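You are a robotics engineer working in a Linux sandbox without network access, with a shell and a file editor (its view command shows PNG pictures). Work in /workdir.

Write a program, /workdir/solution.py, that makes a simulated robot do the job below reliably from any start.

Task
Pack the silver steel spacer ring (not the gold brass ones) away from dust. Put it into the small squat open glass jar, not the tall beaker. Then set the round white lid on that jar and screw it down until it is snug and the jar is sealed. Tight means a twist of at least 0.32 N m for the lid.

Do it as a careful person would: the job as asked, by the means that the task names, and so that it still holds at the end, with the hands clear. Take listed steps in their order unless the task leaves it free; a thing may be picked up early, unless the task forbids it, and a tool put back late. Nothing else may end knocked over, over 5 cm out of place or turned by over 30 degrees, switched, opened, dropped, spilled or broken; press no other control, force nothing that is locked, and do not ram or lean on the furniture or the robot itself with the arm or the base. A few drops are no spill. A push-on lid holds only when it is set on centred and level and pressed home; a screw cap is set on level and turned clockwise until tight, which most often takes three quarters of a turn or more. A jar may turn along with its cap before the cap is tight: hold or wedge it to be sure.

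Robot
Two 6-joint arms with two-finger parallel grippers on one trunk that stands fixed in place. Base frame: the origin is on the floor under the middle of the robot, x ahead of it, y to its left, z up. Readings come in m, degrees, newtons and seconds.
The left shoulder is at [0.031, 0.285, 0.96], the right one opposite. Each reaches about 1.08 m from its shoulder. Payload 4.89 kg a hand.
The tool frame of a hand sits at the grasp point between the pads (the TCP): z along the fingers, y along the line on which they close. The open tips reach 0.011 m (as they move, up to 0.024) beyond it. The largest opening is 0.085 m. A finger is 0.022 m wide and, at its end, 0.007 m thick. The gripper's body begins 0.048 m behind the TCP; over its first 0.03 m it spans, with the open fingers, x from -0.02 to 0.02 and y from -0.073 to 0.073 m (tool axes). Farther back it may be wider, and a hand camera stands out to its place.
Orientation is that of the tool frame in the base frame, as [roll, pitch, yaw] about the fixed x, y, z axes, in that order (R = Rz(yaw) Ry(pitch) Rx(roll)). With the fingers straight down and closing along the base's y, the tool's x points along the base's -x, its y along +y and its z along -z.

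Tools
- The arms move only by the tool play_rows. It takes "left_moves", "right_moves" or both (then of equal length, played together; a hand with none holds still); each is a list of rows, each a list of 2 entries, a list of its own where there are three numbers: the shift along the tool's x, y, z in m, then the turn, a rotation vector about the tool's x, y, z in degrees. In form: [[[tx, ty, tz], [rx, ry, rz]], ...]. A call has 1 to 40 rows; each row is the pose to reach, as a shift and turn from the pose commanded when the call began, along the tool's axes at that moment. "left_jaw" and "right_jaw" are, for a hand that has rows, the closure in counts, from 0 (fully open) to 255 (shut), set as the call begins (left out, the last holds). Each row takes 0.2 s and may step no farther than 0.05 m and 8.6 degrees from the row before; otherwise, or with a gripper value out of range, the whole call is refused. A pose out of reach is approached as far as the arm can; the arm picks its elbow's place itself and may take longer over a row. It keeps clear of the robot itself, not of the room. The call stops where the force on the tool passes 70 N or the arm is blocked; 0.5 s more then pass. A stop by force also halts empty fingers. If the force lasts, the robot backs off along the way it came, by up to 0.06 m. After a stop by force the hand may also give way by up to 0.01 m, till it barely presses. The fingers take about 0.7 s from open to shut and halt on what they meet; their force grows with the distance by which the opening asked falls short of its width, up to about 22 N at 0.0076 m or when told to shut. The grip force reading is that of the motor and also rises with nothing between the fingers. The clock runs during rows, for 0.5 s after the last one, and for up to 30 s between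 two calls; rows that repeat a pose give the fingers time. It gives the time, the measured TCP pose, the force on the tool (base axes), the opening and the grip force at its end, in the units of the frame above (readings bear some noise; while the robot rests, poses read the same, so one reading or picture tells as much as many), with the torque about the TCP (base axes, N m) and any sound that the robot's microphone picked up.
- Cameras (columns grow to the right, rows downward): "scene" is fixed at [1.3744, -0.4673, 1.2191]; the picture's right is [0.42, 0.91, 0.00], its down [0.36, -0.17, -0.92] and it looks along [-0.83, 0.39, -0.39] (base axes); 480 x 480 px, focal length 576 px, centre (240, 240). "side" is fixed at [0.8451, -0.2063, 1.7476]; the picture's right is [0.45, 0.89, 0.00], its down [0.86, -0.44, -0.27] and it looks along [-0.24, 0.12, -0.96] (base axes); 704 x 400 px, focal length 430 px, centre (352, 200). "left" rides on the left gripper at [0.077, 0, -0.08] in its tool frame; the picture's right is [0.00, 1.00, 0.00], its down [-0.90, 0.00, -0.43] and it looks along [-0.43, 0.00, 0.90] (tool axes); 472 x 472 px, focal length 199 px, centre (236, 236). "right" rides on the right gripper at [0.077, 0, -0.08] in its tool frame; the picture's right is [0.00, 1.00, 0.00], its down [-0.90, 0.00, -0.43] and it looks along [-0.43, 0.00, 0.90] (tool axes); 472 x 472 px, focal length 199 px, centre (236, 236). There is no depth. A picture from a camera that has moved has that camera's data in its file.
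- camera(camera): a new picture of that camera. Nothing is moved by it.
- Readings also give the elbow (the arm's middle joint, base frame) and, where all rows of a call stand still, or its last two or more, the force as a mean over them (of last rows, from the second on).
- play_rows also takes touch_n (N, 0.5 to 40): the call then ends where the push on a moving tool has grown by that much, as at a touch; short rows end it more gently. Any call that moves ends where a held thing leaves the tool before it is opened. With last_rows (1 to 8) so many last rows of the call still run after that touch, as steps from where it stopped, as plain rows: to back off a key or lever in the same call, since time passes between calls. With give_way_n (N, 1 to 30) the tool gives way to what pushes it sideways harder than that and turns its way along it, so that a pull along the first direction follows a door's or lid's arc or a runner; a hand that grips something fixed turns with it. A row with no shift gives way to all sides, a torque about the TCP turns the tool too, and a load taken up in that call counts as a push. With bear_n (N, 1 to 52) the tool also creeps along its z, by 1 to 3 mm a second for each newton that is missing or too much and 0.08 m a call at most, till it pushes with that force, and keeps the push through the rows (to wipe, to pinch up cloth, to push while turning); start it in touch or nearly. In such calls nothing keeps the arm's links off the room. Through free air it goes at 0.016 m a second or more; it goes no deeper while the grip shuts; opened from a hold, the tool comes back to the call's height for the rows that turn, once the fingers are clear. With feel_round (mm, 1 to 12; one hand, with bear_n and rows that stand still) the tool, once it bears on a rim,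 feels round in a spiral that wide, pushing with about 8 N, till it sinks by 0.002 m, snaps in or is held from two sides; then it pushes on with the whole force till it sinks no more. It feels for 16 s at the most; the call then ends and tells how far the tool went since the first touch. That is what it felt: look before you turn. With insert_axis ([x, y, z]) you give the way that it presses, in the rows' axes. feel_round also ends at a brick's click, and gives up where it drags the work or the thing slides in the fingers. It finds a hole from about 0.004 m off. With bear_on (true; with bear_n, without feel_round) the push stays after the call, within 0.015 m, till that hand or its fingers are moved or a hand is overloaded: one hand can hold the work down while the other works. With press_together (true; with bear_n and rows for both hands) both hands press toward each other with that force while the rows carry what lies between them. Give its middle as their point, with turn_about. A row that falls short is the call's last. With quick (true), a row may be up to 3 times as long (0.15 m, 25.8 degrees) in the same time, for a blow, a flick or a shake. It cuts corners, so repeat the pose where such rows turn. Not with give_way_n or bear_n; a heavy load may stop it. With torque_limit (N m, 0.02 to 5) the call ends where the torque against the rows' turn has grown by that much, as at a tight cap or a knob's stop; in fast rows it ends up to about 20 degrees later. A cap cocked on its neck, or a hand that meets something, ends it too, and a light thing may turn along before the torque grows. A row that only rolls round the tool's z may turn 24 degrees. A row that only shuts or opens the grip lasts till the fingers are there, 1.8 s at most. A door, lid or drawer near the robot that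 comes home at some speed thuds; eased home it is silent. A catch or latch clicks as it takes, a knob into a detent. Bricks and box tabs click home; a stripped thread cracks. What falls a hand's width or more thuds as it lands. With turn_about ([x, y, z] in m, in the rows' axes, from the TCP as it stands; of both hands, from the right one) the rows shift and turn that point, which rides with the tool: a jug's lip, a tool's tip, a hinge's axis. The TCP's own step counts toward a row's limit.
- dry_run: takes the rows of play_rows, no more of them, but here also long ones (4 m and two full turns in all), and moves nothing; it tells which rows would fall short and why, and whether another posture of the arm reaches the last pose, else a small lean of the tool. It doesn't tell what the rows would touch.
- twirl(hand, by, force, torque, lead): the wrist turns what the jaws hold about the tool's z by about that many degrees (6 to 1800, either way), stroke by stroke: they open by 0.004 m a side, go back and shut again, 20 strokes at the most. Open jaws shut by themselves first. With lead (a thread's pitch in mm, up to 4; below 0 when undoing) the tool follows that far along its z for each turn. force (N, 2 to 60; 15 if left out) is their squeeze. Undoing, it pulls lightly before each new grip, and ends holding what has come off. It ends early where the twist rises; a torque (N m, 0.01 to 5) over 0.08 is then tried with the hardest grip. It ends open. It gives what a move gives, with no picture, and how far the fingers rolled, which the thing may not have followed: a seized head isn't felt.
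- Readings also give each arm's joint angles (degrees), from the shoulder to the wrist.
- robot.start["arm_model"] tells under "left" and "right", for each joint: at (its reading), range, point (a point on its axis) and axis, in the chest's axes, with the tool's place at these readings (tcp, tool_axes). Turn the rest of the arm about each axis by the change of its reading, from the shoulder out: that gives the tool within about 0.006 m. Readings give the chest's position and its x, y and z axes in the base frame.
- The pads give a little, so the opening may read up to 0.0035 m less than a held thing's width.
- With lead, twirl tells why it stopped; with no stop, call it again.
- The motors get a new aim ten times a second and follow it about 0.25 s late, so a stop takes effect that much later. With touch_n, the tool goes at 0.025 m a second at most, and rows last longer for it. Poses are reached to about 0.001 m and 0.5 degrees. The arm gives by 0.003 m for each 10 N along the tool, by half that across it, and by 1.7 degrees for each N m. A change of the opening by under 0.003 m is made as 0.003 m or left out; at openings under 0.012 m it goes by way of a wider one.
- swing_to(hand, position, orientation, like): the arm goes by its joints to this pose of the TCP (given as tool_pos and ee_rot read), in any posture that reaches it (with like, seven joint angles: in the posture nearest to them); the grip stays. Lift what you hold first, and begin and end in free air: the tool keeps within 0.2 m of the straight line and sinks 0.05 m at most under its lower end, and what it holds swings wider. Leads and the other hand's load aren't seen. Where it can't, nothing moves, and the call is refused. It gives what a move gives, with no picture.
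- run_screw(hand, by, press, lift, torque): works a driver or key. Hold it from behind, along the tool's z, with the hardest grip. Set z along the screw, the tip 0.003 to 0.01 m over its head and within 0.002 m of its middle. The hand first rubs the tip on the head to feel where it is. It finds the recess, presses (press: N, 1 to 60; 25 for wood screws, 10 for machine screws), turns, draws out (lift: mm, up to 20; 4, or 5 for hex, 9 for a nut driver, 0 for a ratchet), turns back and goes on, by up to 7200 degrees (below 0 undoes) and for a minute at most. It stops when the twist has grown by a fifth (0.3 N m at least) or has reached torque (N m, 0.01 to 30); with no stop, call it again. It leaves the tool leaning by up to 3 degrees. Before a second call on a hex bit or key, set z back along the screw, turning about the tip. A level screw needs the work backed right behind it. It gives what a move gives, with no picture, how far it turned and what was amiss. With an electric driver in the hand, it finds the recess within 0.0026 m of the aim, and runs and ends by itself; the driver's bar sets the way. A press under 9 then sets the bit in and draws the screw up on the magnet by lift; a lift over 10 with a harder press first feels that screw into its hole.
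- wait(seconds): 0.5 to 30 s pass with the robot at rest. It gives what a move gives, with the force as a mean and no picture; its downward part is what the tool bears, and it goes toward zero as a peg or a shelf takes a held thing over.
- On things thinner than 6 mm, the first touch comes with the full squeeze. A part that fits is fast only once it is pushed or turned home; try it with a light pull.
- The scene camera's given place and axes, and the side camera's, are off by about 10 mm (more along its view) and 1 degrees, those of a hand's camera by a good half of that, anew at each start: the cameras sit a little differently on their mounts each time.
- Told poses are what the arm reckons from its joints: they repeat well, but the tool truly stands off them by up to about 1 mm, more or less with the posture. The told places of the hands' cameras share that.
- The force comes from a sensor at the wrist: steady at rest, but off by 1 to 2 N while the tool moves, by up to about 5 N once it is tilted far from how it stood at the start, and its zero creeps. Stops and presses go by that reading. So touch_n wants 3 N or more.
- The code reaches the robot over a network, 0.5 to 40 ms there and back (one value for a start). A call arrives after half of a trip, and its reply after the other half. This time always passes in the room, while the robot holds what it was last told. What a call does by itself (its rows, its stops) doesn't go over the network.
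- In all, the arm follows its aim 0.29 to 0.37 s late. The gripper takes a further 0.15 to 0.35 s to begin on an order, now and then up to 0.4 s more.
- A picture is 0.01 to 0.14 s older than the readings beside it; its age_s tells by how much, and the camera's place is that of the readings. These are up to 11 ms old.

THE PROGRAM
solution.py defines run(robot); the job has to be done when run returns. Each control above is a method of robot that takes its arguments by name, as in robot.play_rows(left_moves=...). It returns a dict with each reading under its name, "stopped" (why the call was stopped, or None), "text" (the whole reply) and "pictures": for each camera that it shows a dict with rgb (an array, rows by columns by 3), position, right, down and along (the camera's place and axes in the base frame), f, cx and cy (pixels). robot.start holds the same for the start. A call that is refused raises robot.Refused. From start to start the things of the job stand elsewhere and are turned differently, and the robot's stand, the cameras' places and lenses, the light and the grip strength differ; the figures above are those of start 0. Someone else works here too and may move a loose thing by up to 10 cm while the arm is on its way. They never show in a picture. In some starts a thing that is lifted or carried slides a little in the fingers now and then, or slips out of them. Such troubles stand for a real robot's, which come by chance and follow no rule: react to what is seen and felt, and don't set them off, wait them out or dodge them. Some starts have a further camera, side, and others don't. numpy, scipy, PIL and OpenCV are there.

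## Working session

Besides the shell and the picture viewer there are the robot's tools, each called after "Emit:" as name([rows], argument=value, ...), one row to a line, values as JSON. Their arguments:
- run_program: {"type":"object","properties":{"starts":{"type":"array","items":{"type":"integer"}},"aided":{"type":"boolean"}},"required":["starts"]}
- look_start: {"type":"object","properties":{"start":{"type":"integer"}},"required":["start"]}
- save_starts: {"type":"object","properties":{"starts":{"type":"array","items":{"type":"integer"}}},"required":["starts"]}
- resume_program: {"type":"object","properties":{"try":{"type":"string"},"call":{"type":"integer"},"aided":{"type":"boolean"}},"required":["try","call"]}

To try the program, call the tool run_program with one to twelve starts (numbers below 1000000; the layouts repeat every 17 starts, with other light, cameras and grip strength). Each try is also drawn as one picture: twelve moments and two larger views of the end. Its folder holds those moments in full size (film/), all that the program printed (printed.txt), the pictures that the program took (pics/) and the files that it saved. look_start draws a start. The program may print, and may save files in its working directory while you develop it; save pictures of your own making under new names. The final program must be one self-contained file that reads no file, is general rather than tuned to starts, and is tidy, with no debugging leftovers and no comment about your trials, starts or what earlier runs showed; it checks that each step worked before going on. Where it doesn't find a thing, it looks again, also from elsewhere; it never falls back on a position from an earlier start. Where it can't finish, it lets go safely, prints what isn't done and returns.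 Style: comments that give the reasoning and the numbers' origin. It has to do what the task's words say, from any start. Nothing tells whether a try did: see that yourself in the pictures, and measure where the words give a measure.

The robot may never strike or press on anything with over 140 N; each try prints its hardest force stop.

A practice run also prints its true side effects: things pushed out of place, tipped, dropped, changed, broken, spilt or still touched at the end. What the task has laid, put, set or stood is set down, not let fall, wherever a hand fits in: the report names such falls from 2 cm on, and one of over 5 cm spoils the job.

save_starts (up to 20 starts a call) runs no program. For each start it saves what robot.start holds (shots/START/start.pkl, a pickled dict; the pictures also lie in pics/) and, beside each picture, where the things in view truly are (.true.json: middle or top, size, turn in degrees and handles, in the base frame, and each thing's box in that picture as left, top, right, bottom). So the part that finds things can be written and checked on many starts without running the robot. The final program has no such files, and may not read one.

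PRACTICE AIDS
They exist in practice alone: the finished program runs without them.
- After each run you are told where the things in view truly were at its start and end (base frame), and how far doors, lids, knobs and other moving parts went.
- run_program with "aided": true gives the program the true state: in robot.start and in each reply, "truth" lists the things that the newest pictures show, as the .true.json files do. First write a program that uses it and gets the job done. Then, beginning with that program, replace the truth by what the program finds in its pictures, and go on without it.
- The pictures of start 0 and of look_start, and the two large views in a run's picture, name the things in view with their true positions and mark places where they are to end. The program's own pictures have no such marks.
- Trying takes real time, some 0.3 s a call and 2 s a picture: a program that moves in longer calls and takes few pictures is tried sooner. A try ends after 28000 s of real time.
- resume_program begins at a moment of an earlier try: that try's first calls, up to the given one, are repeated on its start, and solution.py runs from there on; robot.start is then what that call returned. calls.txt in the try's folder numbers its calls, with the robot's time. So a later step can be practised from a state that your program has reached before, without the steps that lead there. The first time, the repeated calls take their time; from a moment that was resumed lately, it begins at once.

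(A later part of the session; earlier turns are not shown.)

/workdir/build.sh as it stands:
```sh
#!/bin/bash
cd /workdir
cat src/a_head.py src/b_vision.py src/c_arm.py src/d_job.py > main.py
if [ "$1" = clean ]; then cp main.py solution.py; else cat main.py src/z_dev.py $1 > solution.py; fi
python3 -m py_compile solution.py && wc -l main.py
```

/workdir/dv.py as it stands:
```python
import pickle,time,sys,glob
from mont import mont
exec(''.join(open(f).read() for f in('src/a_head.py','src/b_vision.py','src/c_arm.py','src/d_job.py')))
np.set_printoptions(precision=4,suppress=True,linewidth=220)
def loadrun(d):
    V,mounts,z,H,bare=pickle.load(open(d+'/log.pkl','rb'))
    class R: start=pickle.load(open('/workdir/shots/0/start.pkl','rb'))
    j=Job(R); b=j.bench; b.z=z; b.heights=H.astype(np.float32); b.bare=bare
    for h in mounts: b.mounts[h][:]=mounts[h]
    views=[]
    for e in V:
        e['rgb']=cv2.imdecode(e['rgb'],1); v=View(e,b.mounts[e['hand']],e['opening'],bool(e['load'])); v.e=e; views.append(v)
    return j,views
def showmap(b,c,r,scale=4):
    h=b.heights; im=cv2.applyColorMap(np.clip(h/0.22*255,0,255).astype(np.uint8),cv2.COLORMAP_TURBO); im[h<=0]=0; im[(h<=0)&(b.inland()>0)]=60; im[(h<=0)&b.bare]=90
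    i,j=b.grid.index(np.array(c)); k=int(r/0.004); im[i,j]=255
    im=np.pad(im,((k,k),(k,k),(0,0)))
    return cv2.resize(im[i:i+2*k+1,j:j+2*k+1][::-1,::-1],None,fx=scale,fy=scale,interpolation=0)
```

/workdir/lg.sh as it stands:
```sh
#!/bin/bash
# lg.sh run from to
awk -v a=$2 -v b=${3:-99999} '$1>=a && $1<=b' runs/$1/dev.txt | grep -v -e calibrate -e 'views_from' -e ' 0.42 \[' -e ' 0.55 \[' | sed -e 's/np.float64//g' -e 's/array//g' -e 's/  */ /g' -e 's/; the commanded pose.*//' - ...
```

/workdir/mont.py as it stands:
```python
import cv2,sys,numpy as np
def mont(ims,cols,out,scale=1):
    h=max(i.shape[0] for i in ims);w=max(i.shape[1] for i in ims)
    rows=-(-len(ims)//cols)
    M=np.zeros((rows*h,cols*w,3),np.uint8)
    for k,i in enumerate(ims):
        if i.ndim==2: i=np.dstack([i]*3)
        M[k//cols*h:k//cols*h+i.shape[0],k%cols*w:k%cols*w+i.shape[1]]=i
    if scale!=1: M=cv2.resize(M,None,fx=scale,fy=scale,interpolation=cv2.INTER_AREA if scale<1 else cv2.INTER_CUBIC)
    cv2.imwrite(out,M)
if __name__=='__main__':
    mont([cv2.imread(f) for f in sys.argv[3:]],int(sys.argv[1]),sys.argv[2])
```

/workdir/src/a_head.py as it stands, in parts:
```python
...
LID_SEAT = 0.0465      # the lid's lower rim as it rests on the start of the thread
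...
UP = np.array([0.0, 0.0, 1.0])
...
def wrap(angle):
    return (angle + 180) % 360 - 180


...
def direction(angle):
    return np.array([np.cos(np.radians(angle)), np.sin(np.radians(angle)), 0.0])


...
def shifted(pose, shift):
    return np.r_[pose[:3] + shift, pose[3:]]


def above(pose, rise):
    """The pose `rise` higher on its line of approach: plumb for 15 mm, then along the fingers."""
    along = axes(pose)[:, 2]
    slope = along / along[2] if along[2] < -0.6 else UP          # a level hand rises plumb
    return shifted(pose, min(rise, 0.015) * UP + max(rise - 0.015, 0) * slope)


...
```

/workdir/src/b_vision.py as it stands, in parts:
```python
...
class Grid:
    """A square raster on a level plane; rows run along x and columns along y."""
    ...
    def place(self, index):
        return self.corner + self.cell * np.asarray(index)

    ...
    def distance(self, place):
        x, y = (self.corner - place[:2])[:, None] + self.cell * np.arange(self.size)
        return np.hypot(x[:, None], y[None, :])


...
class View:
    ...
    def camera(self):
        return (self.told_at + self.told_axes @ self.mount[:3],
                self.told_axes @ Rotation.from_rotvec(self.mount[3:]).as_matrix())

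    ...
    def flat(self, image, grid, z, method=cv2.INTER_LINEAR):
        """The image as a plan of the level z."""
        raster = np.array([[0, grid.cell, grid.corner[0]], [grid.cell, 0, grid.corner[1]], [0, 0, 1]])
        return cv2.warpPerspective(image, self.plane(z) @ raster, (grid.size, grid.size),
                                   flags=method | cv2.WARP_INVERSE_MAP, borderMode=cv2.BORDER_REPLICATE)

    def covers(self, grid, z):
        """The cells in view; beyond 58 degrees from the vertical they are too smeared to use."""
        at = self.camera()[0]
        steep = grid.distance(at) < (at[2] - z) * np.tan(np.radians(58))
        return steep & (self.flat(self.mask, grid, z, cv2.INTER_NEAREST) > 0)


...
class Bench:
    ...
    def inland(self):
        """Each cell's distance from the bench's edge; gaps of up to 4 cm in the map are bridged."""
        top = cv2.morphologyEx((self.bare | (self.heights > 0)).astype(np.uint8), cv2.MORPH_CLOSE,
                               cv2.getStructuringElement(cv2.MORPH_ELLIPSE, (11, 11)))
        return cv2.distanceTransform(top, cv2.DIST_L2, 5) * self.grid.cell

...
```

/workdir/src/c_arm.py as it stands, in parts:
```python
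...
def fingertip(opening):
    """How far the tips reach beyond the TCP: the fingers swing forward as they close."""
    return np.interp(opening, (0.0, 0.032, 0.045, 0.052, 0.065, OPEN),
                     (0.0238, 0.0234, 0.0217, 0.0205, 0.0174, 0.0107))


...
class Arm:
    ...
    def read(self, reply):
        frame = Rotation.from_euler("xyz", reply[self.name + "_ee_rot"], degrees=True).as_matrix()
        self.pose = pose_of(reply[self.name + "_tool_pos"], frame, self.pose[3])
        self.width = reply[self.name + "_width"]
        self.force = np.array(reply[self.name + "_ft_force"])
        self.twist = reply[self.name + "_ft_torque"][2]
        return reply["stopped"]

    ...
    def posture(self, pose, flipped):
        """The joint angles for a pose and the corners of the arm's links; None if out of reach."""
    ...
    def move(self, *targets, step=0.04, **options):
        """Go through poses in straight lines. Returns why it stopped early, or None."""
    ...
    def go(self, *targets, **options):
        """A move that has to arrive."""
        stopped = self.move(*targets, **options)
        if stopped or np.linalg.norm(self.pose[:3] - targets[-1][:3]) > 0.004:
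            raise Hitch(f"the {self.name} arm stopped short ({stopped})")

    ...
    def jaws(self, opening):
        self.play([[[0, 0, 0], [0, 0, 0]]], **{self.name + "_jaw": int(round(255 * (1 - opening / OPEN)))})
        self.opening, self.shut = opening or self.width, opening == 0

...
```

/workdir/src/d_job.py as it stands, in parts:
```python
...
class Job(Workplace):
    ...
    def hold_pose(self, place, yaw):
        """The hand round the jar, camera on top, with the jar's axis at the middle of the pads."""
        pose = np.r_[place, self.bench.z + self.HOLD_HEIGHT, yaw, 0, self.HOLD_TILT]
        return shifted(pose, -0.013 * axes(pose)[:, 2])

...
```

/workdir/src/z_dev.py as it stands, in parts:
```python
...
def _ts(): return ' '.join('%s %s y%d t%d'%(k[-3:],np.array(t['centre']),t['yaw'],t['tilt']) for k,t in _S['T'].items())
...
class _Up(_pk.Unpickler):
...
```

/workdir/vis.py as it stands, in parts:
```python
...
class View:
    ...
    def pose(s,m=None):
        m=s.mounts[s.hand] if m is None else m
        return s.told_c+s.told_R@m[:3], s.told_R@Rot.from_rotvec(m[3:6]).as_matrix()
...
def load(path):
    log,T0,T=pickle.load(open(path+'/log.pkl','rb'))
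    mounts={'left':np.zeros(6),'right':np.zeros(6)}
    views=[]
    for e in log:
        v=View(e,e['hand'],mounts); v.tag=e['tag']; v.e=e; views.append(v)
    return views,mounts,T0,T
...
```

```bash
cd /workdir && W=230 ./lg.sh 015_start5 440 | grep -e see -e '= sight' -e '!' -e feel; echo; W=210 ./lg.sh 015_start8 100 | grep -v -e "jaw': 0" -e '> let_go' -e '! pack' -e travel | grep -v -e ' {} ' | head -120
```

```text
 446.7 see steel spacer 1 0.008 [('0.76', 'ERR -0.6 0.1')]
 448.6 = sight ('steel spacer', ([ 0.615 , -0.0494, 0.7897, -161.3722, 0. , -10. ]), 'cer [ 0.614 -0.05 0.765] y-27 t0 jar [0.246 0.15 0.786] y131 t0 lid [0.4 0.13 0.766] y-90 t0')
 458.4 = feel_down None
 458.4 ! pick Hitch('the fingers did not come down beside the steel spacer')
 458.4 ! pack Hitch('the fingers did not come down beside the steel spacer')
 490.6 see steel spacer 9 0.03 [('0.79', 'ERR -0.0 -0.8'), ('0.16', '0.585 -0.059')]
 512.9 see steel spacer 1 0.008 [('0.42', 'ERR 0.0 0.6')]
 512.9 = sight ('steel spacer', None, 'cer [ 0.614 -0.05 0.765] y-27 t0 jar [0.246 0.15 0.786] y131 t0 lid [0.4 0.13 0.766] y-90 t0')
 512.9 ! pick Hitch('the steel spacer has been moved')
 512.9 ! pack Hitch('the steel spacer has been moved')

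 108.6 see steel spacer 9 0.03 [('0.66', 'ERR 0.0 -0.7')]
 108.6 > scan [0.5941 0.5892]
 141.9 see jar 9 0.03 [('0.69', 'ERR 0.6 -0.8')]
 141.9 = plan_carry ('left', ([ 0.9576, 0.6237, 0.7888, 62.132 , 0. , -30. ]), (0.003))
 141.9 > pick left steel spacer [ 0.9576 0.6237 0.7888 62.132 0. -30. ]
 152.9 play l 1 {'left_jaw': 147} [0.594 0.5902 0.9921] [179.8, -0.1, 57.6] F [0.0, -0.3, -0.3] Tz 0.02 w 0.0364 0.0 
 160.4 see steel spacer 1 0.008 [('0.89', 'ERR 0.7 -0.1')]
 162.3 = sight ('steel spacer', ([ 0.9583, 0.6243, 0.7888, 62.132 , 0. , -30. ]), 'cer [0.961 0.631 0.765] y-15 t0 jar [0.594 0.59 0.786] y158 t0 lid [0.721 0.693 0.766] y-45 t0')
 168.5 play l 28 {t5} [0.9591 0.6241 0.8038] [-179.7, 29.6, -117.7] F [0.1, -0.3, 0.0] Tz 0.03 w 0.0364 0.0 
 170.2 play l 5 {t5} [0.9584 0.6242 0.7944] [179.8, 30.1, -117.9] F [0.1, -0.2, 0.1] Tz 0.03 w 0.0364 0.1 
 173.6 play l 19 {t4} [0.958 0.6242 0.7849] [179.8, 30.1, -117.9] F [0.0, 0.1, 0.8] Tz 0.04 w 0.0364 0.1 ["row 15 (left hand): TOUCH
 173.6 = feel_down -0.00039964413784376873
 173.6 = felt_at (((0.7595880034549622),), (0.7596))
 176.4 play l 1 {'left_jaw': 255} [0.9578 0.6245 0.7882] [-179.6, 30.1, -118.1] F [0.4, -0.1, -0.3] Tz 0.03 w 0.0 16.1 
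 176.4 > forget steel spacer [0.9617 0.6309]
 176.4 ! pick Hitch('the jaws missed the steel spacer')
 177.8 play l 1 {'left_jaw': 162} [0.9578 0.6245 0.7881] [-179.6, 30.1, -118.1] F [0.2, -0.1, -0.3] Tz 0.02 w 0.0307 0.0 
 180.3 > pack
 180.3 > scan [0.9617 0.6309]
 206.7 > scan [0.8675 0.6566]
 236.4 see steel spacer 9 0.03 [('0.68', 'ERR 0.4 -1.3')]
 236.4 = plan_carry ('left', ([ 0.8644, 0.6552, 0.7884, 25.3302, 0. , -20. ]), (0.018))
 236.4 > pick left steel spacer [ 0.8644 0.6552 0.7884 25.3302 0. -20. ]
 247.0 play l 1 {'left_jaw': 147} [0.868 0.656 0.9893] [-179.9, 0.1, -23.8] F [-0.6, 0.4, 0.1] Tz 0.02 w 0.0364 0.1 
 253.5 see steel spacer 1 0.008 [('0.84', 'ERR 0.6 -1.1')]
 255.0 = sight ('steel spacer', ([ 0.8646, 0.6555, 0.7884, 25.3302, 0. , -20. ]), 'cer [0.867 0.658 0.765] y-11 t0 jar [0.594 0.59 0.786] y158 t0 lid [0.721 0.693 0.766] y-45 t0')
 257.7 play l 10 {t5} [0.8645 0.656 0.8034] [180.0, 20.0, -155.0] F [0.0, 0.4, 0.2] Tz 0.01 w 0.0364 0.1 
 259.5 play l 6 {t5} [0.8652 0.6555 0.7892] [180.0, 20.0, -154.5] F [0.2, 0.4, 0.2] Tz 0.01 w 0.0364 0.0 
 261.8 play l 9 {t4} [0.8643 0.6551 0.7851] [180.0, 19.9, -154.5] F [0.3, 0.6, 0.6] Tz 0.0 w 0.0364 0.0 ["row 9 (left hand): TOUCH
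 261.8 = feel_down 0.0002269817328586221
 261.8 = felt_at (((0.7598405026217462),), (0.7599))
 264.6 play l 1 {'left_jaw': 255} [0.8643 0.6551 0.7883] [180.0, 19.9, -154.5] F [0.1, 0.6, 0.1] Tz 0.0 w 0.0247 20.8 
 270.0 see jar 1 0.008 [('0.66', 'ERR -0.8 -0.7')]
 271.9 = sight ('jar', ([ 0.5898, 0.5876, 0.8383, 26.552 , 0. , -20. ]), 'cer [0.586 0.587 0.85 ] y-10 t0 jar [0.594 0.59 0.786] y158 t0 lid [0.721 0.693 0.766] y-45 t0')
 274.0 play l 7 {t5} [0.5894 0.5876 0.8533] [180.0, 20.0, -153.6] F [-0.1, 0.5, -0.7] Tz -0.01 w 0.0247 20.9 
 275.4 play l 4 {t5} [0.5907 0.5879 0.8466] [180.0, 19.9, -153.1] F [0.0, 0.4, 0.1] Tz 0.0 w 0.0247 20.7 
 278.3 play l 17 {t4} [0.5895 0.5879 0.8388] [180.0, 19.9, -153.6] F [0.2, 0.5, 1.1] Tz 0.0 w 0.0247 20.8 ["row 12 (left hand): TOUCH
 278.3 = feel_down 0.0005065946703214363
 279.6 > release left 0.05
 280.8 play l 1 {'left_jaw': 147} [0.5897 0.588 0.8399] [180.0, 19.9, -153.6] F [0.6, 0.4, 0.3] Tz 0.01 w 0.0359 0.0 
 284.2 see steel spacer 1 0.014 [('0.88', 'ERR 0.8 -0.8')]
 284.2 > cover
 284.2 > scan [0.7195 0.6917]
 310.5 see lid 9 0.03 [('0.70', 'ERR 0.7 -0.4')]
 310.5 = plan_carry ('left', ([ 0.7217, 0.6926, 0.7847, 31.3781, 0. , 0. ]), (0.0323))
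 310.5 > pick left lid [ 0.7217 0.6926 0.7847 31.3781 0. 0. ]
 319.4 play l 1 {'left_jaw': 90} [0.7198 0.692 0.9901] [-180.0, 0.0, 62.2] F [0.0, -0.3, 0.0] Tz 0.02 w 0.0551 0.0 
 325.8 see lid 1 0.008 [('0.65', 'ERR 1.8 -0.4')]
 327.5 = sight ('lid', ([ 0.7228, 0.6926, 0.7847, 31.3781, 0. , 0. ]), 'cer [0.593 0.59 0.769] y-19 t0 jar [0.594 0.59 0.786] y158 t0 lid [0.721 0.693 0.766] y-45 t0')
 329.4 play l 6 {t5} [0.7232 0.6924 0.8003] [179.7, -0.2, -148.3] F [-0.1, -0.1, 0.4] Tz 0.03 w 0.0551 0.0 
 331.4 play l 7 {t5} [0.7225 0.6922 0.7837] [-179.9, 0.0, -148.8] F [0.0, 0.0, 0.7] Tz 0.03 w 0.0551 0.0 
 333.5 play l 9 {t4} [0.723 0.6929 0.7797] [-179.9, 0.0, -148.8] F [-0.3, -0.2, 0.8] Tz 0.04 w 0.0551 0.2 ["row 8 (left hand): TOUCH
 333.5 = feel_down 6.609577567462388e-05
 333.5 = felt_at (((0.7599153846153845),), (0.7599))
 337.2 play l 1 {'left_jaw': 255} [0.723 0.6929 0.7851] [-179.9, 0.0, -148.8] F [0.0, 0.0, 0.0] Tz 0.02 w 0.0437 20.8 
 342.0 see jar 1 0.008 [('0.75', 'ERR 0.3 -0.7')]
 343.7 = sight ('jar', ([ 0.5946, 0.5894, 0.8316, 26.6101, 0. , 0. ]), 'cer [0.593 0.59 0.769] y-19 t0 jar [0.594 0.59 0.786] y158 t0 lid [0.594 0.589 0.848] y-50 t1')
 345.8 play l 7 {t5} [0.5944 0.5892 0.8466] [-179.9, 0.0, -153.7] F [-0.1, -0.3, 0.3] Tz 0.02 w 0.0437 20.5 
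 347.2 play l 4 {t5} [0.5947 0.5893 0.8404] [179.8, 0.4, -153.2] F [-0.2, -0.1, 0.4] Tz 0.02 w 0.0437 20.3 
 350.2 play l 18 {t4} [0.5947 0.5895 0.8315] [-179.9, 0.0, -153.2] F [0.0, 0.1, 1.0] Tz 0.02 w 0.0437 20.4 ["row 13 (left hand): TOUCH
 350.2 = feel_down -0.00010022171470880359
 350.2 = seat True
 350.2 > release left 0.06
 351.5 play l 1 {'left_jaw': 90} [0.5947 0.5894 0.8315] [-179.9, 0.0, -153.2] F [0.1, 0.1, 0.5] Tz 0.02 w 0.0556 0.0 
 358.3 see jar with its lid 1 0.008 [('0.60', 'ERR 1.9 0.1')]
 360.0 = sight ('jar with its lid', ([ 0.5952, 0.5892, 0.8316, 26.6101, 0. , 0. ]), 'cer [0.592 0.589 0.769] y-19 t0 jar [0.593 0.589 0.786] y158 t0 lid [0.593 0.589 0.813] y-50 t0')
 360.0 > seal
 360.0 = plan_sealing ('left', (([ 0.5902, 0.5778, 0.7854, 247.5357, 0. , 70. ]), ([ 0.491 , 0.3518, 0.7854, 222.2401, 0. , 70. ]), ([ 0.5 , 0.36 , 0.8313, 245.2401, 0. , 0. ])))
 361.5 > fold left [ 0.5902 0.5778 0.8654 247.5357 0. 70. ] True
 374.3 see jar with its lid 1 0.008 [('0.55', 'ERR 2.4 0.6')]
 375.6 = sight ('jar with its lid', ([ 0.5907, 0.5783, 0.7854, 247.5357, 0. , 70. ]), 'cer [0.592 0.589 0.769] y-19 t0 jar [0.593 0.589 0.786] y158 t0 lid [0.593 0.589 0.813] y-50 t0')
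 380.1 play l 19 {t6} [0.5907 0.5776 0.7856] [179.1, -70.1, 68.2] F [0.9, 0.2, 1.0] Tz 0.09 w 0.0853 0.0 
 382.2 play l 1 {'left_jaw': 255} [0.5907 0.5776 0.7854] [179.1, -70.1, 68.2] F [0.4, 0.5, 0.4] Tz 0.02 w 0.0515 20.3 
 382.2 > shift_jar left [ 0.491 0.3518 0.7854 222.2401 0. 70. ]
 387.8 ! shift_jar Hitch('the left arm stopped short (row 18 (left hand): the held thing left the tool
 387.8 ! seal Hitch('the left arm stopped short (row 18 (left hand): the held thing left the tool
 387.8 > forget jar with its lid [0.5156 0.3991 0.7685]
 391.9 > seal
 391.9 > scan [0.5156 0.3991]
 392.8 > fold left [ 0.5156 0.3991 0.9899 137.3749 0. 0. ] False
 424.8 > scan [0.86 0.34]
 454.2 > scan [1.02 0.18]
 485.1 > scan [0.72 0.5 ]
 516.1 > scan [0.92 0.54]
 548.4 > scan [0.6 0.66]
 579.3 > scan [0.8 0.7]
 608.8 > scan [1. 0.74]
 640.1 > scan [0.66 0.86]
 671.5 > scan [0.86 0.9 ]
 702.9 > scan [0.66 1.06]
 735.2 > scan [0.48 0.96]
 766.1 ! seal Stuck('the jar with its lid was not found')
 782.7 END cer [0.851 0.114 0.016] y-83 t43 jar [0.842 0.118 0.025] y66 t95 lid [0.596 0.589 0.82 ] y-51 t0 real 1340.9375817775726 cpu 208.569927011
```

```bash
cd /workdir && ls runs/015_start8 runs/015_start1 && cat > probe2.py <<'EOF'

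def _probe(rob):
    _S['rob']=rob; _S['res']=1; job=_S['job']=_Up(open(__import__('glob').glob('/workdir/runs/015_start8/state3*')[0],'rb')).load()
    arm=job.arms[0]; b=job.bench
    def tr():
        rob.camera(camera='left'); return _ts()[33:]
    start=np.r_[0.5935,0.5892,b.z+LID_SEAT+0.001+fingertip(0.044),160,0,0]
    arm.jaws(0.055); arm.go(above(start,0.04)); arm.go(start,step=0.005); print(tr())
    for press in (10,20,30):
        arm.jaws(0)
        r=rob.play_rows(left_moves=[[[0,0,0],[0,0,0]]]*8,bear_n=press); arm.read(r); print('press',press,arm.pose,arm.force,arm.twist)
        for k in range(4):
            r=rob.play_rows(left_moves=[[[0,0,0],[0,0,a]] for a in (6,12,18,24,30,30,30)],bear_n=press); arm.read(r); print('  ',arm.pose[2:4],arm.force,arm.twist,r['stopped'])
        print(tr())
        arm.jaws(0.055); arm.go(start)
_run=_probe
EOF
./build.sh probe2.py
```

```text
runs/015_start1:
calls.txt
dev.txt
film
film.png
log.pkl
pics
printed.txt
solution.py
state2_call105.pkl
state3_call153.pkl

runs/015_start8:
calls.txt
dev.txt
film
film.png
log.pkl
pics
printed.txt
solution.py
state2_call157.pkl
state3_call199.pkl
1249 main.py
```

Emit:
resume_program(try="015_start8", call=199, aided=true)

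```text
start 8: the program ran to its end; ended at 388 s after 13 calls; force stops 0; side effects: none; picture: runs/016_start8/film.png
truly, at the start (base frame, m): steel spacer middle [0.961, 0.631, 0.765], turned -15.0 degrees; crystal jar middle [0.594, 0.59, 0.786], turned 158.0 degrees
truly, at the end (base frame, m): steel spacer middle [0.593, 0.59, 0.769], turned -32.0 degrees; crystal jar middle [0.594, 0.59, 0.786], turned 144.0 degrees; lid middle [0.594, 0.59, 0.812], turned -170.0 degrees; short optical post middle [0.792, 0.778, 0.791], turned -45.0 degrees; long optical post middle [0.764, 0.806, 0.803], turned -45.0 degrees; post rack middle [0.806, 0.764, 0.773], turned -45.0 degrees; thumbscrew middle [0.687, 0.88, 0.775], turned -45.0 degrees; thumbscrew middle [0.72, 0.881, 0.775], turned -45.0 degrees; screw tray middle [0.686, 0.898, 0.771], turned -45.0 degrees; thumbscrew middle [0.654, 0.913, 0.775], turned -45.0 degrees; upper mirror knob middle [0.919, 0.661, 0.862], turned to 0.0 degrees (shut 0.0, open 120.0); thumbscrew middle [0.687, 0.914, 0.775], turned -45.0 degrees; lower mirror knob middle [0.919, 0.695, 0.828], turned to 0.0 degrees (shut 0.0, open 120.0); freshly glued glass cube middle [0.792, 0.891, 0.775], turned -60.0 degrees; freshly glued mirror middle [0.849, 0.849, 0.768], turned -35.0 degrees; medium optical post middle [0.905, 0.792, 0.79], turned -45.0 degrees
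truly, parts that move: upper mirror knob turns from 0 (shut) to 120 (open) degrees: 0 at the start, 0 to 0 on the way, 0 at the end; lower mirror knob turns from 0 (shut) to 120 (open) degrees: 0 at the start, 0 to 0 on the way, 0 at the end; waveplate lever turns from 0 (shut) to 46 (open) degrees: -0 at the start, -0 to -0 on the way, -0 at the end; filter wheel turns from 0 (shut) to 270 (open) degrees: 0 at the start, 0 to 0 on the way, 0 at the end
ar [0.593 0.589 0.786] y158 t0 lid [0.593 0.589 0.813] y-50 t0
press 10 [  0.5937   0.5897   0.8286 159.9      0.       0.1   ] [-0.9  0.9  9.5] 0.01
   [  0.8284 130.1008] [ 1.  -0.2  9.1] 0.02 None
   [ 0.8281 99.8003] [ 0.  -1.8 11.3] 0.06 None
   [ 0.8278 69.9005] [ 0.4 -1.9  9.4] 0.04 None
   [ 0.8275 39.7998] [-1.1  0.7 11.4] 0.03 None
ar [0.594 0.59  0.786] y144 t0 lid [0.594 0.59  0.812] y-170 t0
Traceback (most recent call last):
  File "solution.py", line 1338, in run
    try: _run(_Rob(robot))
         ~~~~^^^^^^^^^^^^^
  File "solution.py", line 1357, in _probe
    arm.jaws(0.055); arm.go(start)
                     ~~~~~~^^^^^^^
  File "solution.py", line 587, in go
    raise Hitch(f"the {self.name} arm stopped short ({stopped})")
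<run_path>.Hitch: the left arm stopped short (None)
```

```bash
cd /workdir && cat > probe2.py <<'EOF'

def _probe(rob):
    _S['rob']=rob; _S['res']=1; job=_S['job']=_Up(open(__import__('glob').glob('/workdir/runs/015_start8/state3*')[0],'rb')).load()
    arm=job.arms[0]; b=job.bench
    def tr():
        rob.camera(camera='left'); return _ts()[33:]
    start=np.r_[0.5935,0.5892,b.z+LID_SEAT+0.001+fingertip(0.044),160,0,0]
    arm.jaws(0.055); arm.go(above(start,0.04)); arm.go(start,step=0.005); print(tr())
    arm.jaws(0)
    r=rob.play_rows(left_moves=[[[0,0,0],[0,0,0]]]*8,bear_n=15); arm.read(r)
    r=rob.play_rows(left_moves=[[[0,0,0],[0,0,a]] for a in range(8,225,8)],bear_n=15); arm.read(r); arm.pose[3]=wrap(arm.pose[3]); print(arm.pose,arm.force,arm.twist,tr())
    arm.jaws(0.055); arm.move(above(start,0.0)); arm.move(above(start,-0.003)); arm.move(above(start,-0.003))
    arm.jaws(0)
    for press in (15,25,35,45):
        r=rob.play_rows(left_moves=[[[0,0,0],[0,0,0]]]*8,bear_n=press); arm.read(r); print('press',press,arm.pose,arm.force,arm.twist)
        for k in range(3):
            r=rob.play_rows(left_moves=[[[0,0,0],[0,0,a]] for a in (4,8,12,16,16)],bear_n=press); arm.read(r); print('  ',arm.pose[2:4],arm.force,arm.twist,r['stopped'],tr())
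_run=_probe
EOF
./build.sh probe2.py
```

```text
1249 main.py
```

Emit:
resume_program(try="015_start8", call=199, aided=true)

```text
start 8: the program ran to its end; ended at 422 s after 41 calls; force stops 0; side effects: crystal jar is still touched; picture: runs/017_start8/film.png
truly, at the start (base frame, m): steel spacer middle [0.961, 0.631, 0.765], turned -15.0 degrees; crystal jar middle [0.594, 0.59, 0.786], turned 158.0 degrees
truly, at the end (base frame, m): steel spacer middle [0.599, 0.591, 0.769], turned 168.0 degrees; crystal jar middle [0.597, 0.591, 0.786], turned -16.0 degrees; lid middle [0.597, 0.591, 0.81], turned -110.0 degrees; short optical post middle [0.792, 0.778, 0.791], turned -45.0 degrees; post rack middle [0.806, 0.764, 0.773], turned -45.0 degrees; long optical post middle [0.764, 0.806, 0.803], turned -45.0 degrees; thumbscrew middle [0.687, 0.88, 0.775], turned -45.0 degrees; thumbscrew middle [0.72, 0.881, 0.775], turned -45.0 degrees; screw tray middle [0.686, 0.898, 0.771], turned -45.0 degrees; thumbscrew middle [0.654, 0.913, 0.775], turned -45.0 degrees; thumbscrew middle [0.687, 0.914, 0.775], turned -45.0 degrees; upper mirror knob middle [0.919, 0.661, 0.862], turned to 0.0 degrees (shut 0.0, open 120.0); lower mirror knob middle [0.919, 0.695, 0.828], turned to 0.0 degrees (shut 0.0, open 120.0); freshly glued glass cube middle [0.792, 0.891, 0.775], turned -60.0 degrees; freshly glued mirror middle [0.849, 0.849, 0.768], turned -35.0 degrees; medium optical post middle [0.905, 0.792, 0.79], turned -45.0 degrees
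truly, parts that move: upper mirror knob turns from 0 (shut) to 120 (open) degrees: 0 at the start, 0 to 0 on the way, 0 at the end; lower mirror knob turns from 0 (shut) to 120 (open) degrees: 0 at the start, 0 to 0 on the way, 0 at the end
ar [0.593 0.589 0.786] y158 t0 lid [0.593 0.589 0.813] y-50 t0
[  0.5944   0.5899   0.8267 -63.599    0.4     -0.3   ] [ 0.1 -0.3 13.5] 0.05 ar [0.595 0.59  0.786] y155 t0 lid [0.594 0.59  0.81 ] y86 t0
press 15 [  0.5943   0.589    0.8267 160.3     -0.      -0.1   ] [-2.7 -1.4 14.9] 0.01
   [  0.8267 144.2   ] [-0.6 -2.4 13.8] 0.04 None ar [0.595 0.59  0.786] y154 t0 lid [0.595 0.59  0.81 ] y70 t0
   [  0.8266 128.5   ] [-2.   0.4 15.8] 0.07 None ar [0.595 0.59  0.786] y145 t0 lid [0.595 0.59  0.81 ] y54 t0
   [  0.8266 112.3   ] [ 0.2  0.2 13.6] 0.01 None ar [0.595 0.59  0.786] y129 t0 lid [0.595 0.59  0.81 ] y38 t0
press 25 [  0.5952   0.59     0.8263 112.2997  -0.3     -0.1   ] [-1.3 -1.3 24.6] 0.02
   [ 0.8262 96.5995] [-0.1  0.2 24.5] 0.15 None ar [0.596 0.59  0.786] y116 t0 lid [0.596 0.59  0.81 ] y22 t0
   [ 0.826  80.5995] [-0.6  0.6 24.2] 0.08 None ar [0.596 0.59  0.786] y100 t0 lid [0.596 0.59  0.81 ] y7 t0
   [ 0.8258 64.3995] [-0.1  0.2 25.9] 0.09 None ar [0.596 0.59  0.786] y84 t0 lid [0.596 0.59  0.81 ] y-10 t0
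press 35 [ 0.5958  0.5901  0.8133 64.3     0.     -0.3   ] [-1.4 -0.2 29.3] 0.04
   [ 0.8127 48.6   ] [ 0.1 -1.2 35.8] 0.11 None jar [0.596 0.591 0.786] y68 t0 lid [0.596 0.591 0.81 ] y-26 t0
   [ 0.8126 32.4006] [ 0.9 -0.9 34.1] 0.11 None jar [0.596 0.591 0.786] y51 t0 lid [0.596 0.591 0.81 ] y-42 t0
   [ 0.8125 16.601 ] [-0.2 -1.4 36.3] 0.1 None jar [0.596 0.591 0.786] y36 t0 lid [0.596 0.591 0.81 ] y-58 t0
press 45 [ 0.5963  0.5908  0.8019 16.4031  0.5    -0.7   ] [-2.2  0.4 44.1] 0.04
   [0.7863 0.1998] [-0.1 -0.8 18.4] 0.09 None jar [0.595 0.59  0.786] y15 t0 lid [0.595 0.59  0.81 ] y-78 t0
   [  0.7818 -15.5987] [ 0.7  0.6 42.1] 0.12 None jar [0.597 0.591 0.786] y0 t0 lid [0.597 0.591 0.81 ] y-94 t0
   [  0.7817 -31.4979] [ 1.7 -1.2 45.7] 0.12 None ar [0.597 0.591 0.786] y-16 t0 lid [0.597 0.591 0.81 ] y-109 t0
```

```bash
cd /workdir && cat > t8.py <<'EOF'
from dv import *
j,V=loadrun('runs/015_start8'); b=j.bench; arm=j.arms[1]
inl=b.inland()
for m in(0.0,0.015,0.025,0.035,0.045):
    c=b.grid.place(np.argwhere(inl>m)); c=c[c[:,0]+c[:,1]>0.9]; d=np.linalg.norm(c-arm.base[:2],axis=1); print(m,d.min().round(3),c[d.argmin()])
for fl in(False,True):
  for tilt in(50,60,70,80):
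    j.HOLD_TILT=tilt; row=[]
    for ang in range(-70,71,10):
        best=0
        for r in np.arange(0.4,1.15,0.004):
            P=(arm.base+r*direction(45))[:2]
            if arm.posture(j.hold_pose(P,45+180+ang),fl): best=r
        row.append('%.3f'%best)
    print(fl,tilt,*row)
EOF
python3 t8.py; ls shots/8/pics
```

```text
0.0 0.892 [0.664 0.236]
0.015 1.003 [ 1.016 -0.116]
0.025 1.008 [ 1.024 -0.124]
0.035 1.014 [ 1.032 -0.132]
0.045 1.067 [0.84  0.308]
False 50 0.960 0.984 1.008 1.028 1.048 0.000 0.000 0.656 1.072 1.068 1.056 1.040 1.020 0.996 0.968
False 60 0.956 0.980 1.004 1.028 1.048 0.000 0.000 0.588 1.076 1.068 1.056 1.040 1.024 1.000 0.968
False 70 0.940 0.960 0.988 1.012 0.000 0.000 0.000 0.000 0.752 1.060 1.044 1.028 1.012 0.996 0.968
False 80 0.000 0.924 0.952 0.000 0.000 0.000 0.000 0.000 0.000 0.676 1.020 0.996 0.980 0.976 0.960
True 50 0.748 0.812 0.852 0.884 0.912 0.932 0.944 0.948 0.944 0.928 0.904 0.872 0.820 0.716 0.544
True 60 0.772 0.828 0.876 0.916 0.948 0.972 0.988 0.992 0.984 0.968 0.936 0.900 0.852 0.732 0.404
True 70 0.780 0.844 0.900 0.944 0.980 1.004 1.020 1.024 1.020 1.000 0.972 0.928 0.872 0.728 0.764
True 80 0.000 0.872 0.928 0.972 1.008 1.032 1.048 1.052 1.048 1.028 1.000 0.960 0.900 0.000 0.768
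000_left.json
000_left.png
000_left.true.json
000_right.json
000_right.png
000_right.true.json
000_scene.json
000_scene.png
000_scene.true.json
000_side.json
000_side.png
000_side.true.json
```

View /workdir/shots/8/pics/000_scene.png

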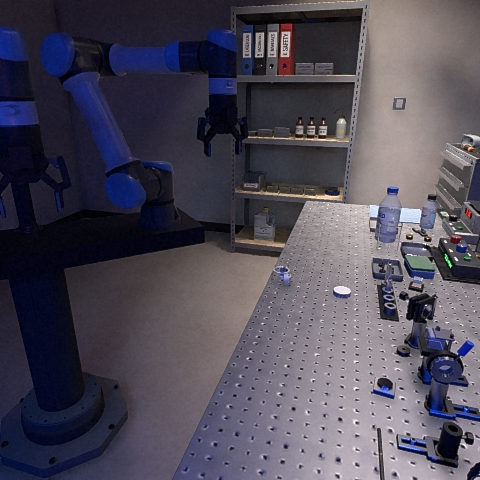

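```bash
cd /workdir && cat > t9.py <<'EOF'
from dv import *
ims=[]
for d in('runs/011_start8','runs/015_start8'):
    j,V=loadrun(d); b=j.bench
    c=np.array((0.75,0.35)); im=showmap(b,c,0.45,3)
    def px(p): return (int(338+(c[1]-p[1])*750),int(338+(c[0]-p[0])*750))
    s=0.8*2**.5; cv2.line(im,px((s-1,1)),px((s+1,-1)),(0,0,255))
    cv2.circle(im,px((0.06,-0.42)),int(1.075*750),(0,255,0))
    ims.append(im)
cv2.imwrite('v/a.png',np.hstack(ims))
EOF
python3 t9.py
```

```text
(no output)
```

View /workdir/v/a.png

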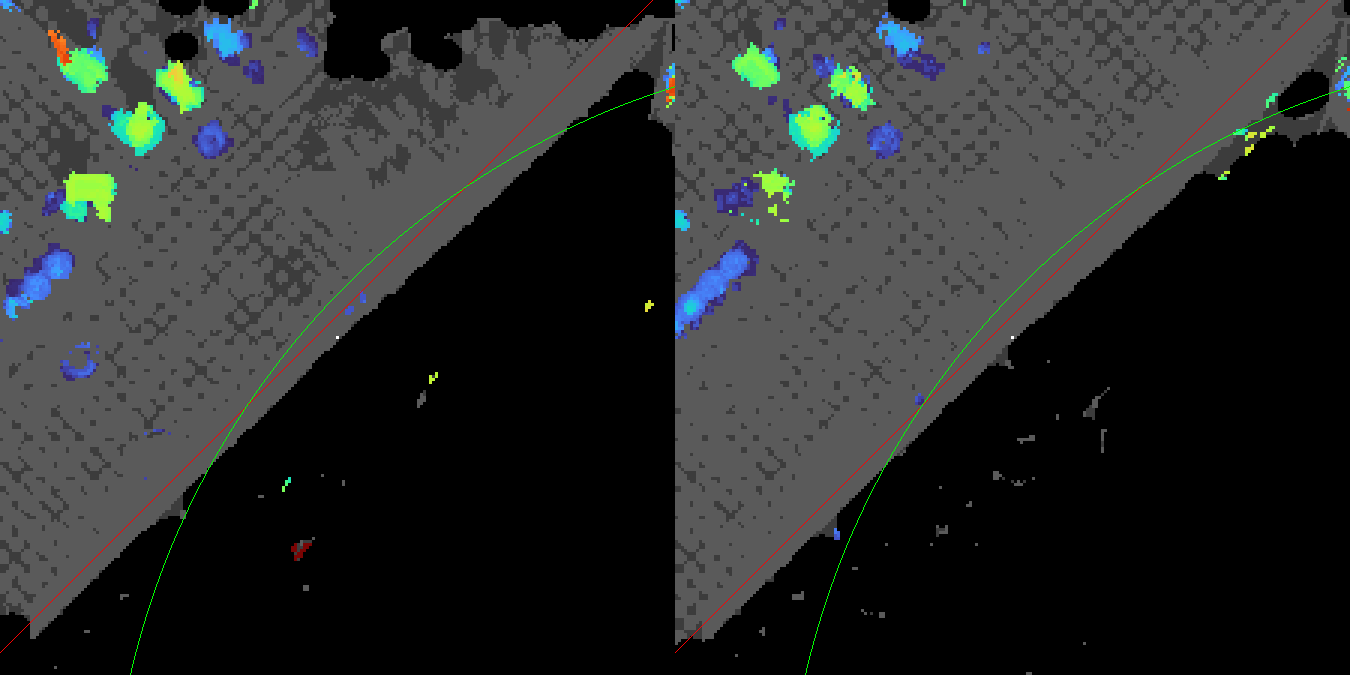

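```bash
cd /workdir && cat > t9.py <<'EOF'
from dv import *
j,V=loadrun('runs/015_start8'); b=j.bench
c=np.array((0.75,0.35)); g=Grid(c,0.45,0.004/3); S=0;N=0
for v in V:
    if v.e['tag']=='views_from':
        m=v.covers(g,b.z)&(g.distance(v.told_at)<0.25); S=S+m[...,None]*v.flat(v.rgb,g,b.z).astype(float); N=N+m
im=np.ascontiguousarray((S/np.maximum(N,1)[...,None]).astype(np.uint8)[::-1,::-1,::-1])
def px(p): return (int(338+(c[1]-p[1])*750),int(338+(c[0]-p[0])*750))
s=0.8*2**.5; cv2.line(im,px((s-1,1)),px((s+1,-1)),(0,0,255))
cv2.circle(im,px((0.06,-0.42)),int(1.075*750),(0,255,0))
cv2.imwrite('v/a.png',im)
EOF
python3 t9.py
```

```text
(no output)
```

View /workdir/v/a.png

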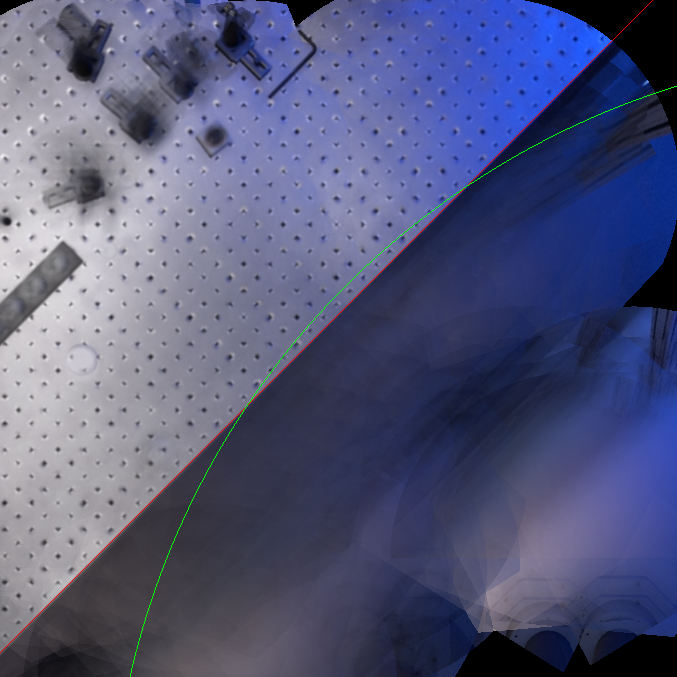

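```bash
cd /workdir && cat > t8.py <<'EOF'
from dv import *
j,V=loadrun('runs/015_start8'); b=j.bench; arm=j.arms[1]
print('     ',*['%4d'%a for a in range(-70,71,10)])
for r in np.r_[0.4:1.0:0.06,1.0:1.11:0.02]:
    P=(arm.base+r*direction(45))[:2]; row=[]
    for ang in range(-70,71,10):
        p=j.hold_pose(P,45+180+ang); q=p.copy(); q[3]-=180; q[5]*=-1
        ok=[all(arm.posture(shifted(x,h*UP),False) for h in(0,0.08)) for x in(p,q)]
        po=arm.posture(p,False)
        row.append(('%3d'%abs(po[0][5]) if ok[0] else '  .')+('u' if ok[1] else ' '))
    print('%.2f '%r,*row)
P=(arm.base+0.9*direction(45))[:2]
for ang in(-40,20,30,50): print(arm.posture(j.hold_pose(P,225+ang),False))
EOF
python3 t8.py
```

```text
       -70  -60  -50  -40  -30  -20  -10    0   10   20   30   40   50   60   70
0.40  103u 130u 148u   .    .    .    .    .    .    .    .    .   39u  31u  25u
0.46  109u 133u 150u 161u   .    .    .    .    .    .    .    .   55u  41u  32u
0.52  113u 136u 151u 162u   .u   .    .    .    .  147u 128u 102u  73u  52u  38u
0.58  116u 138u 152u 162u   .u   .u   .u   .u 164u 154u 139u 118u  89u  63u  45u
0.64  119u 139u 153u 162u   .u   .u   .u   .u 166u 158u 146u 128u 102u  74u  52u
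0.70  121u 140u 153u 162u   .u   .u   .u   .u 168u 160u 150u 135u 112u  83u  58u
0.76  122u 141u 154u 162u   .u   .u   .u   .u   .u 162u 153u 139u 119u  91u  64u
0.82  124u 142u 154u 162u   .u   .u   .u   .u   .u 163u 155u 143u 124u  98u  70u
0.88  125u 143u 154u 163u   .u   .u   .u   .u   .u 164u 156u 145u 129u 104u  75u
0.94  126u 143u 155u 163u   .u   .u   .u   .u   .u 165u 158u 147u 132u 108u  80u
1.00    .    .    .  163u   .u   .u   .u   .u   .u 166u 159u 149u 134u   .    . 
1.02    .    .    .    .    .u   .u   .u   .u   .u 166u 159u 149u   .    .    . 
1.04    .    .    .    .    .    .u   .u   .u   .u 166u 159u   .    .    .    . 
1.06    .    .    .    .    .    .    .u   .u   .u 166u   .    .    .    .    . 
1.08    .    .    .    .    .    .    .    .    .    .    .    .    .    .    . 
1.10    .    .    .    .    .    .    .    .    .    .    .    .    .    .    . 
(array([  46.5969,   75.4348,   61.9623,  201.445 ,  128.5978, -163.1103]), (array([-0.0403, -0.3253,  0.9599]), array([ 0.2424, -0.0264,  1.0668]), array([ 0.3426, -0.1212,  1.0668]), array([0.525 , 0.0715, 0.7782]), array([0.4276, 0.1636, 0.7782]), array([0.4577, 0.1954, 0.8682])))
(array([ 26.7069,  70.7831,  74.5342, 210.438 ,  54.3866, 164.8881]), (array([-0.002 , -0.2968,  0.9599]), array([ 0.3565, -0.1165,  1.0998]), array([ 0.4185, -0.2397,  1.0998]), array([ 0.6178, -0.1395,  0.7774]), array([ 0.5575, -0.0198,  0.7774]), array([ 0.5951, -0.0009,  0.8682])))
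(array([ 24.1919,  71.6082,  71.2521, 202.9194,  43.2565, 157.243 ]), (array([ 0.0034, -0.2942,  0.9599]), array([ 0.3713, -0.129 ,  1.094 ]), array([ 0.4279, -0.2548,  1.094 ]), array([ 0.6438, -0.1578,  0.7815]), array([ 0.5889, -0.0356,  0.7815]), array([ 0.6344, -0.0152,  0.8682])))
(array([ 21.1306,  72.2385,  63.7792, 173.3732,  25.485 , 130.218 ]), (array([ 0.0103, -0.2914,  0.9599]), array([ 0.3878, -0.1455,  1.0895]), array([ 0.4375, -0.2742,  1.0895]), array([ 0.6914, -0.1761,  0.8075]), array([ 0.6431, -0.0511,  0.8075]), array([ 0.7173, -0.0224,  0.8682])))
```

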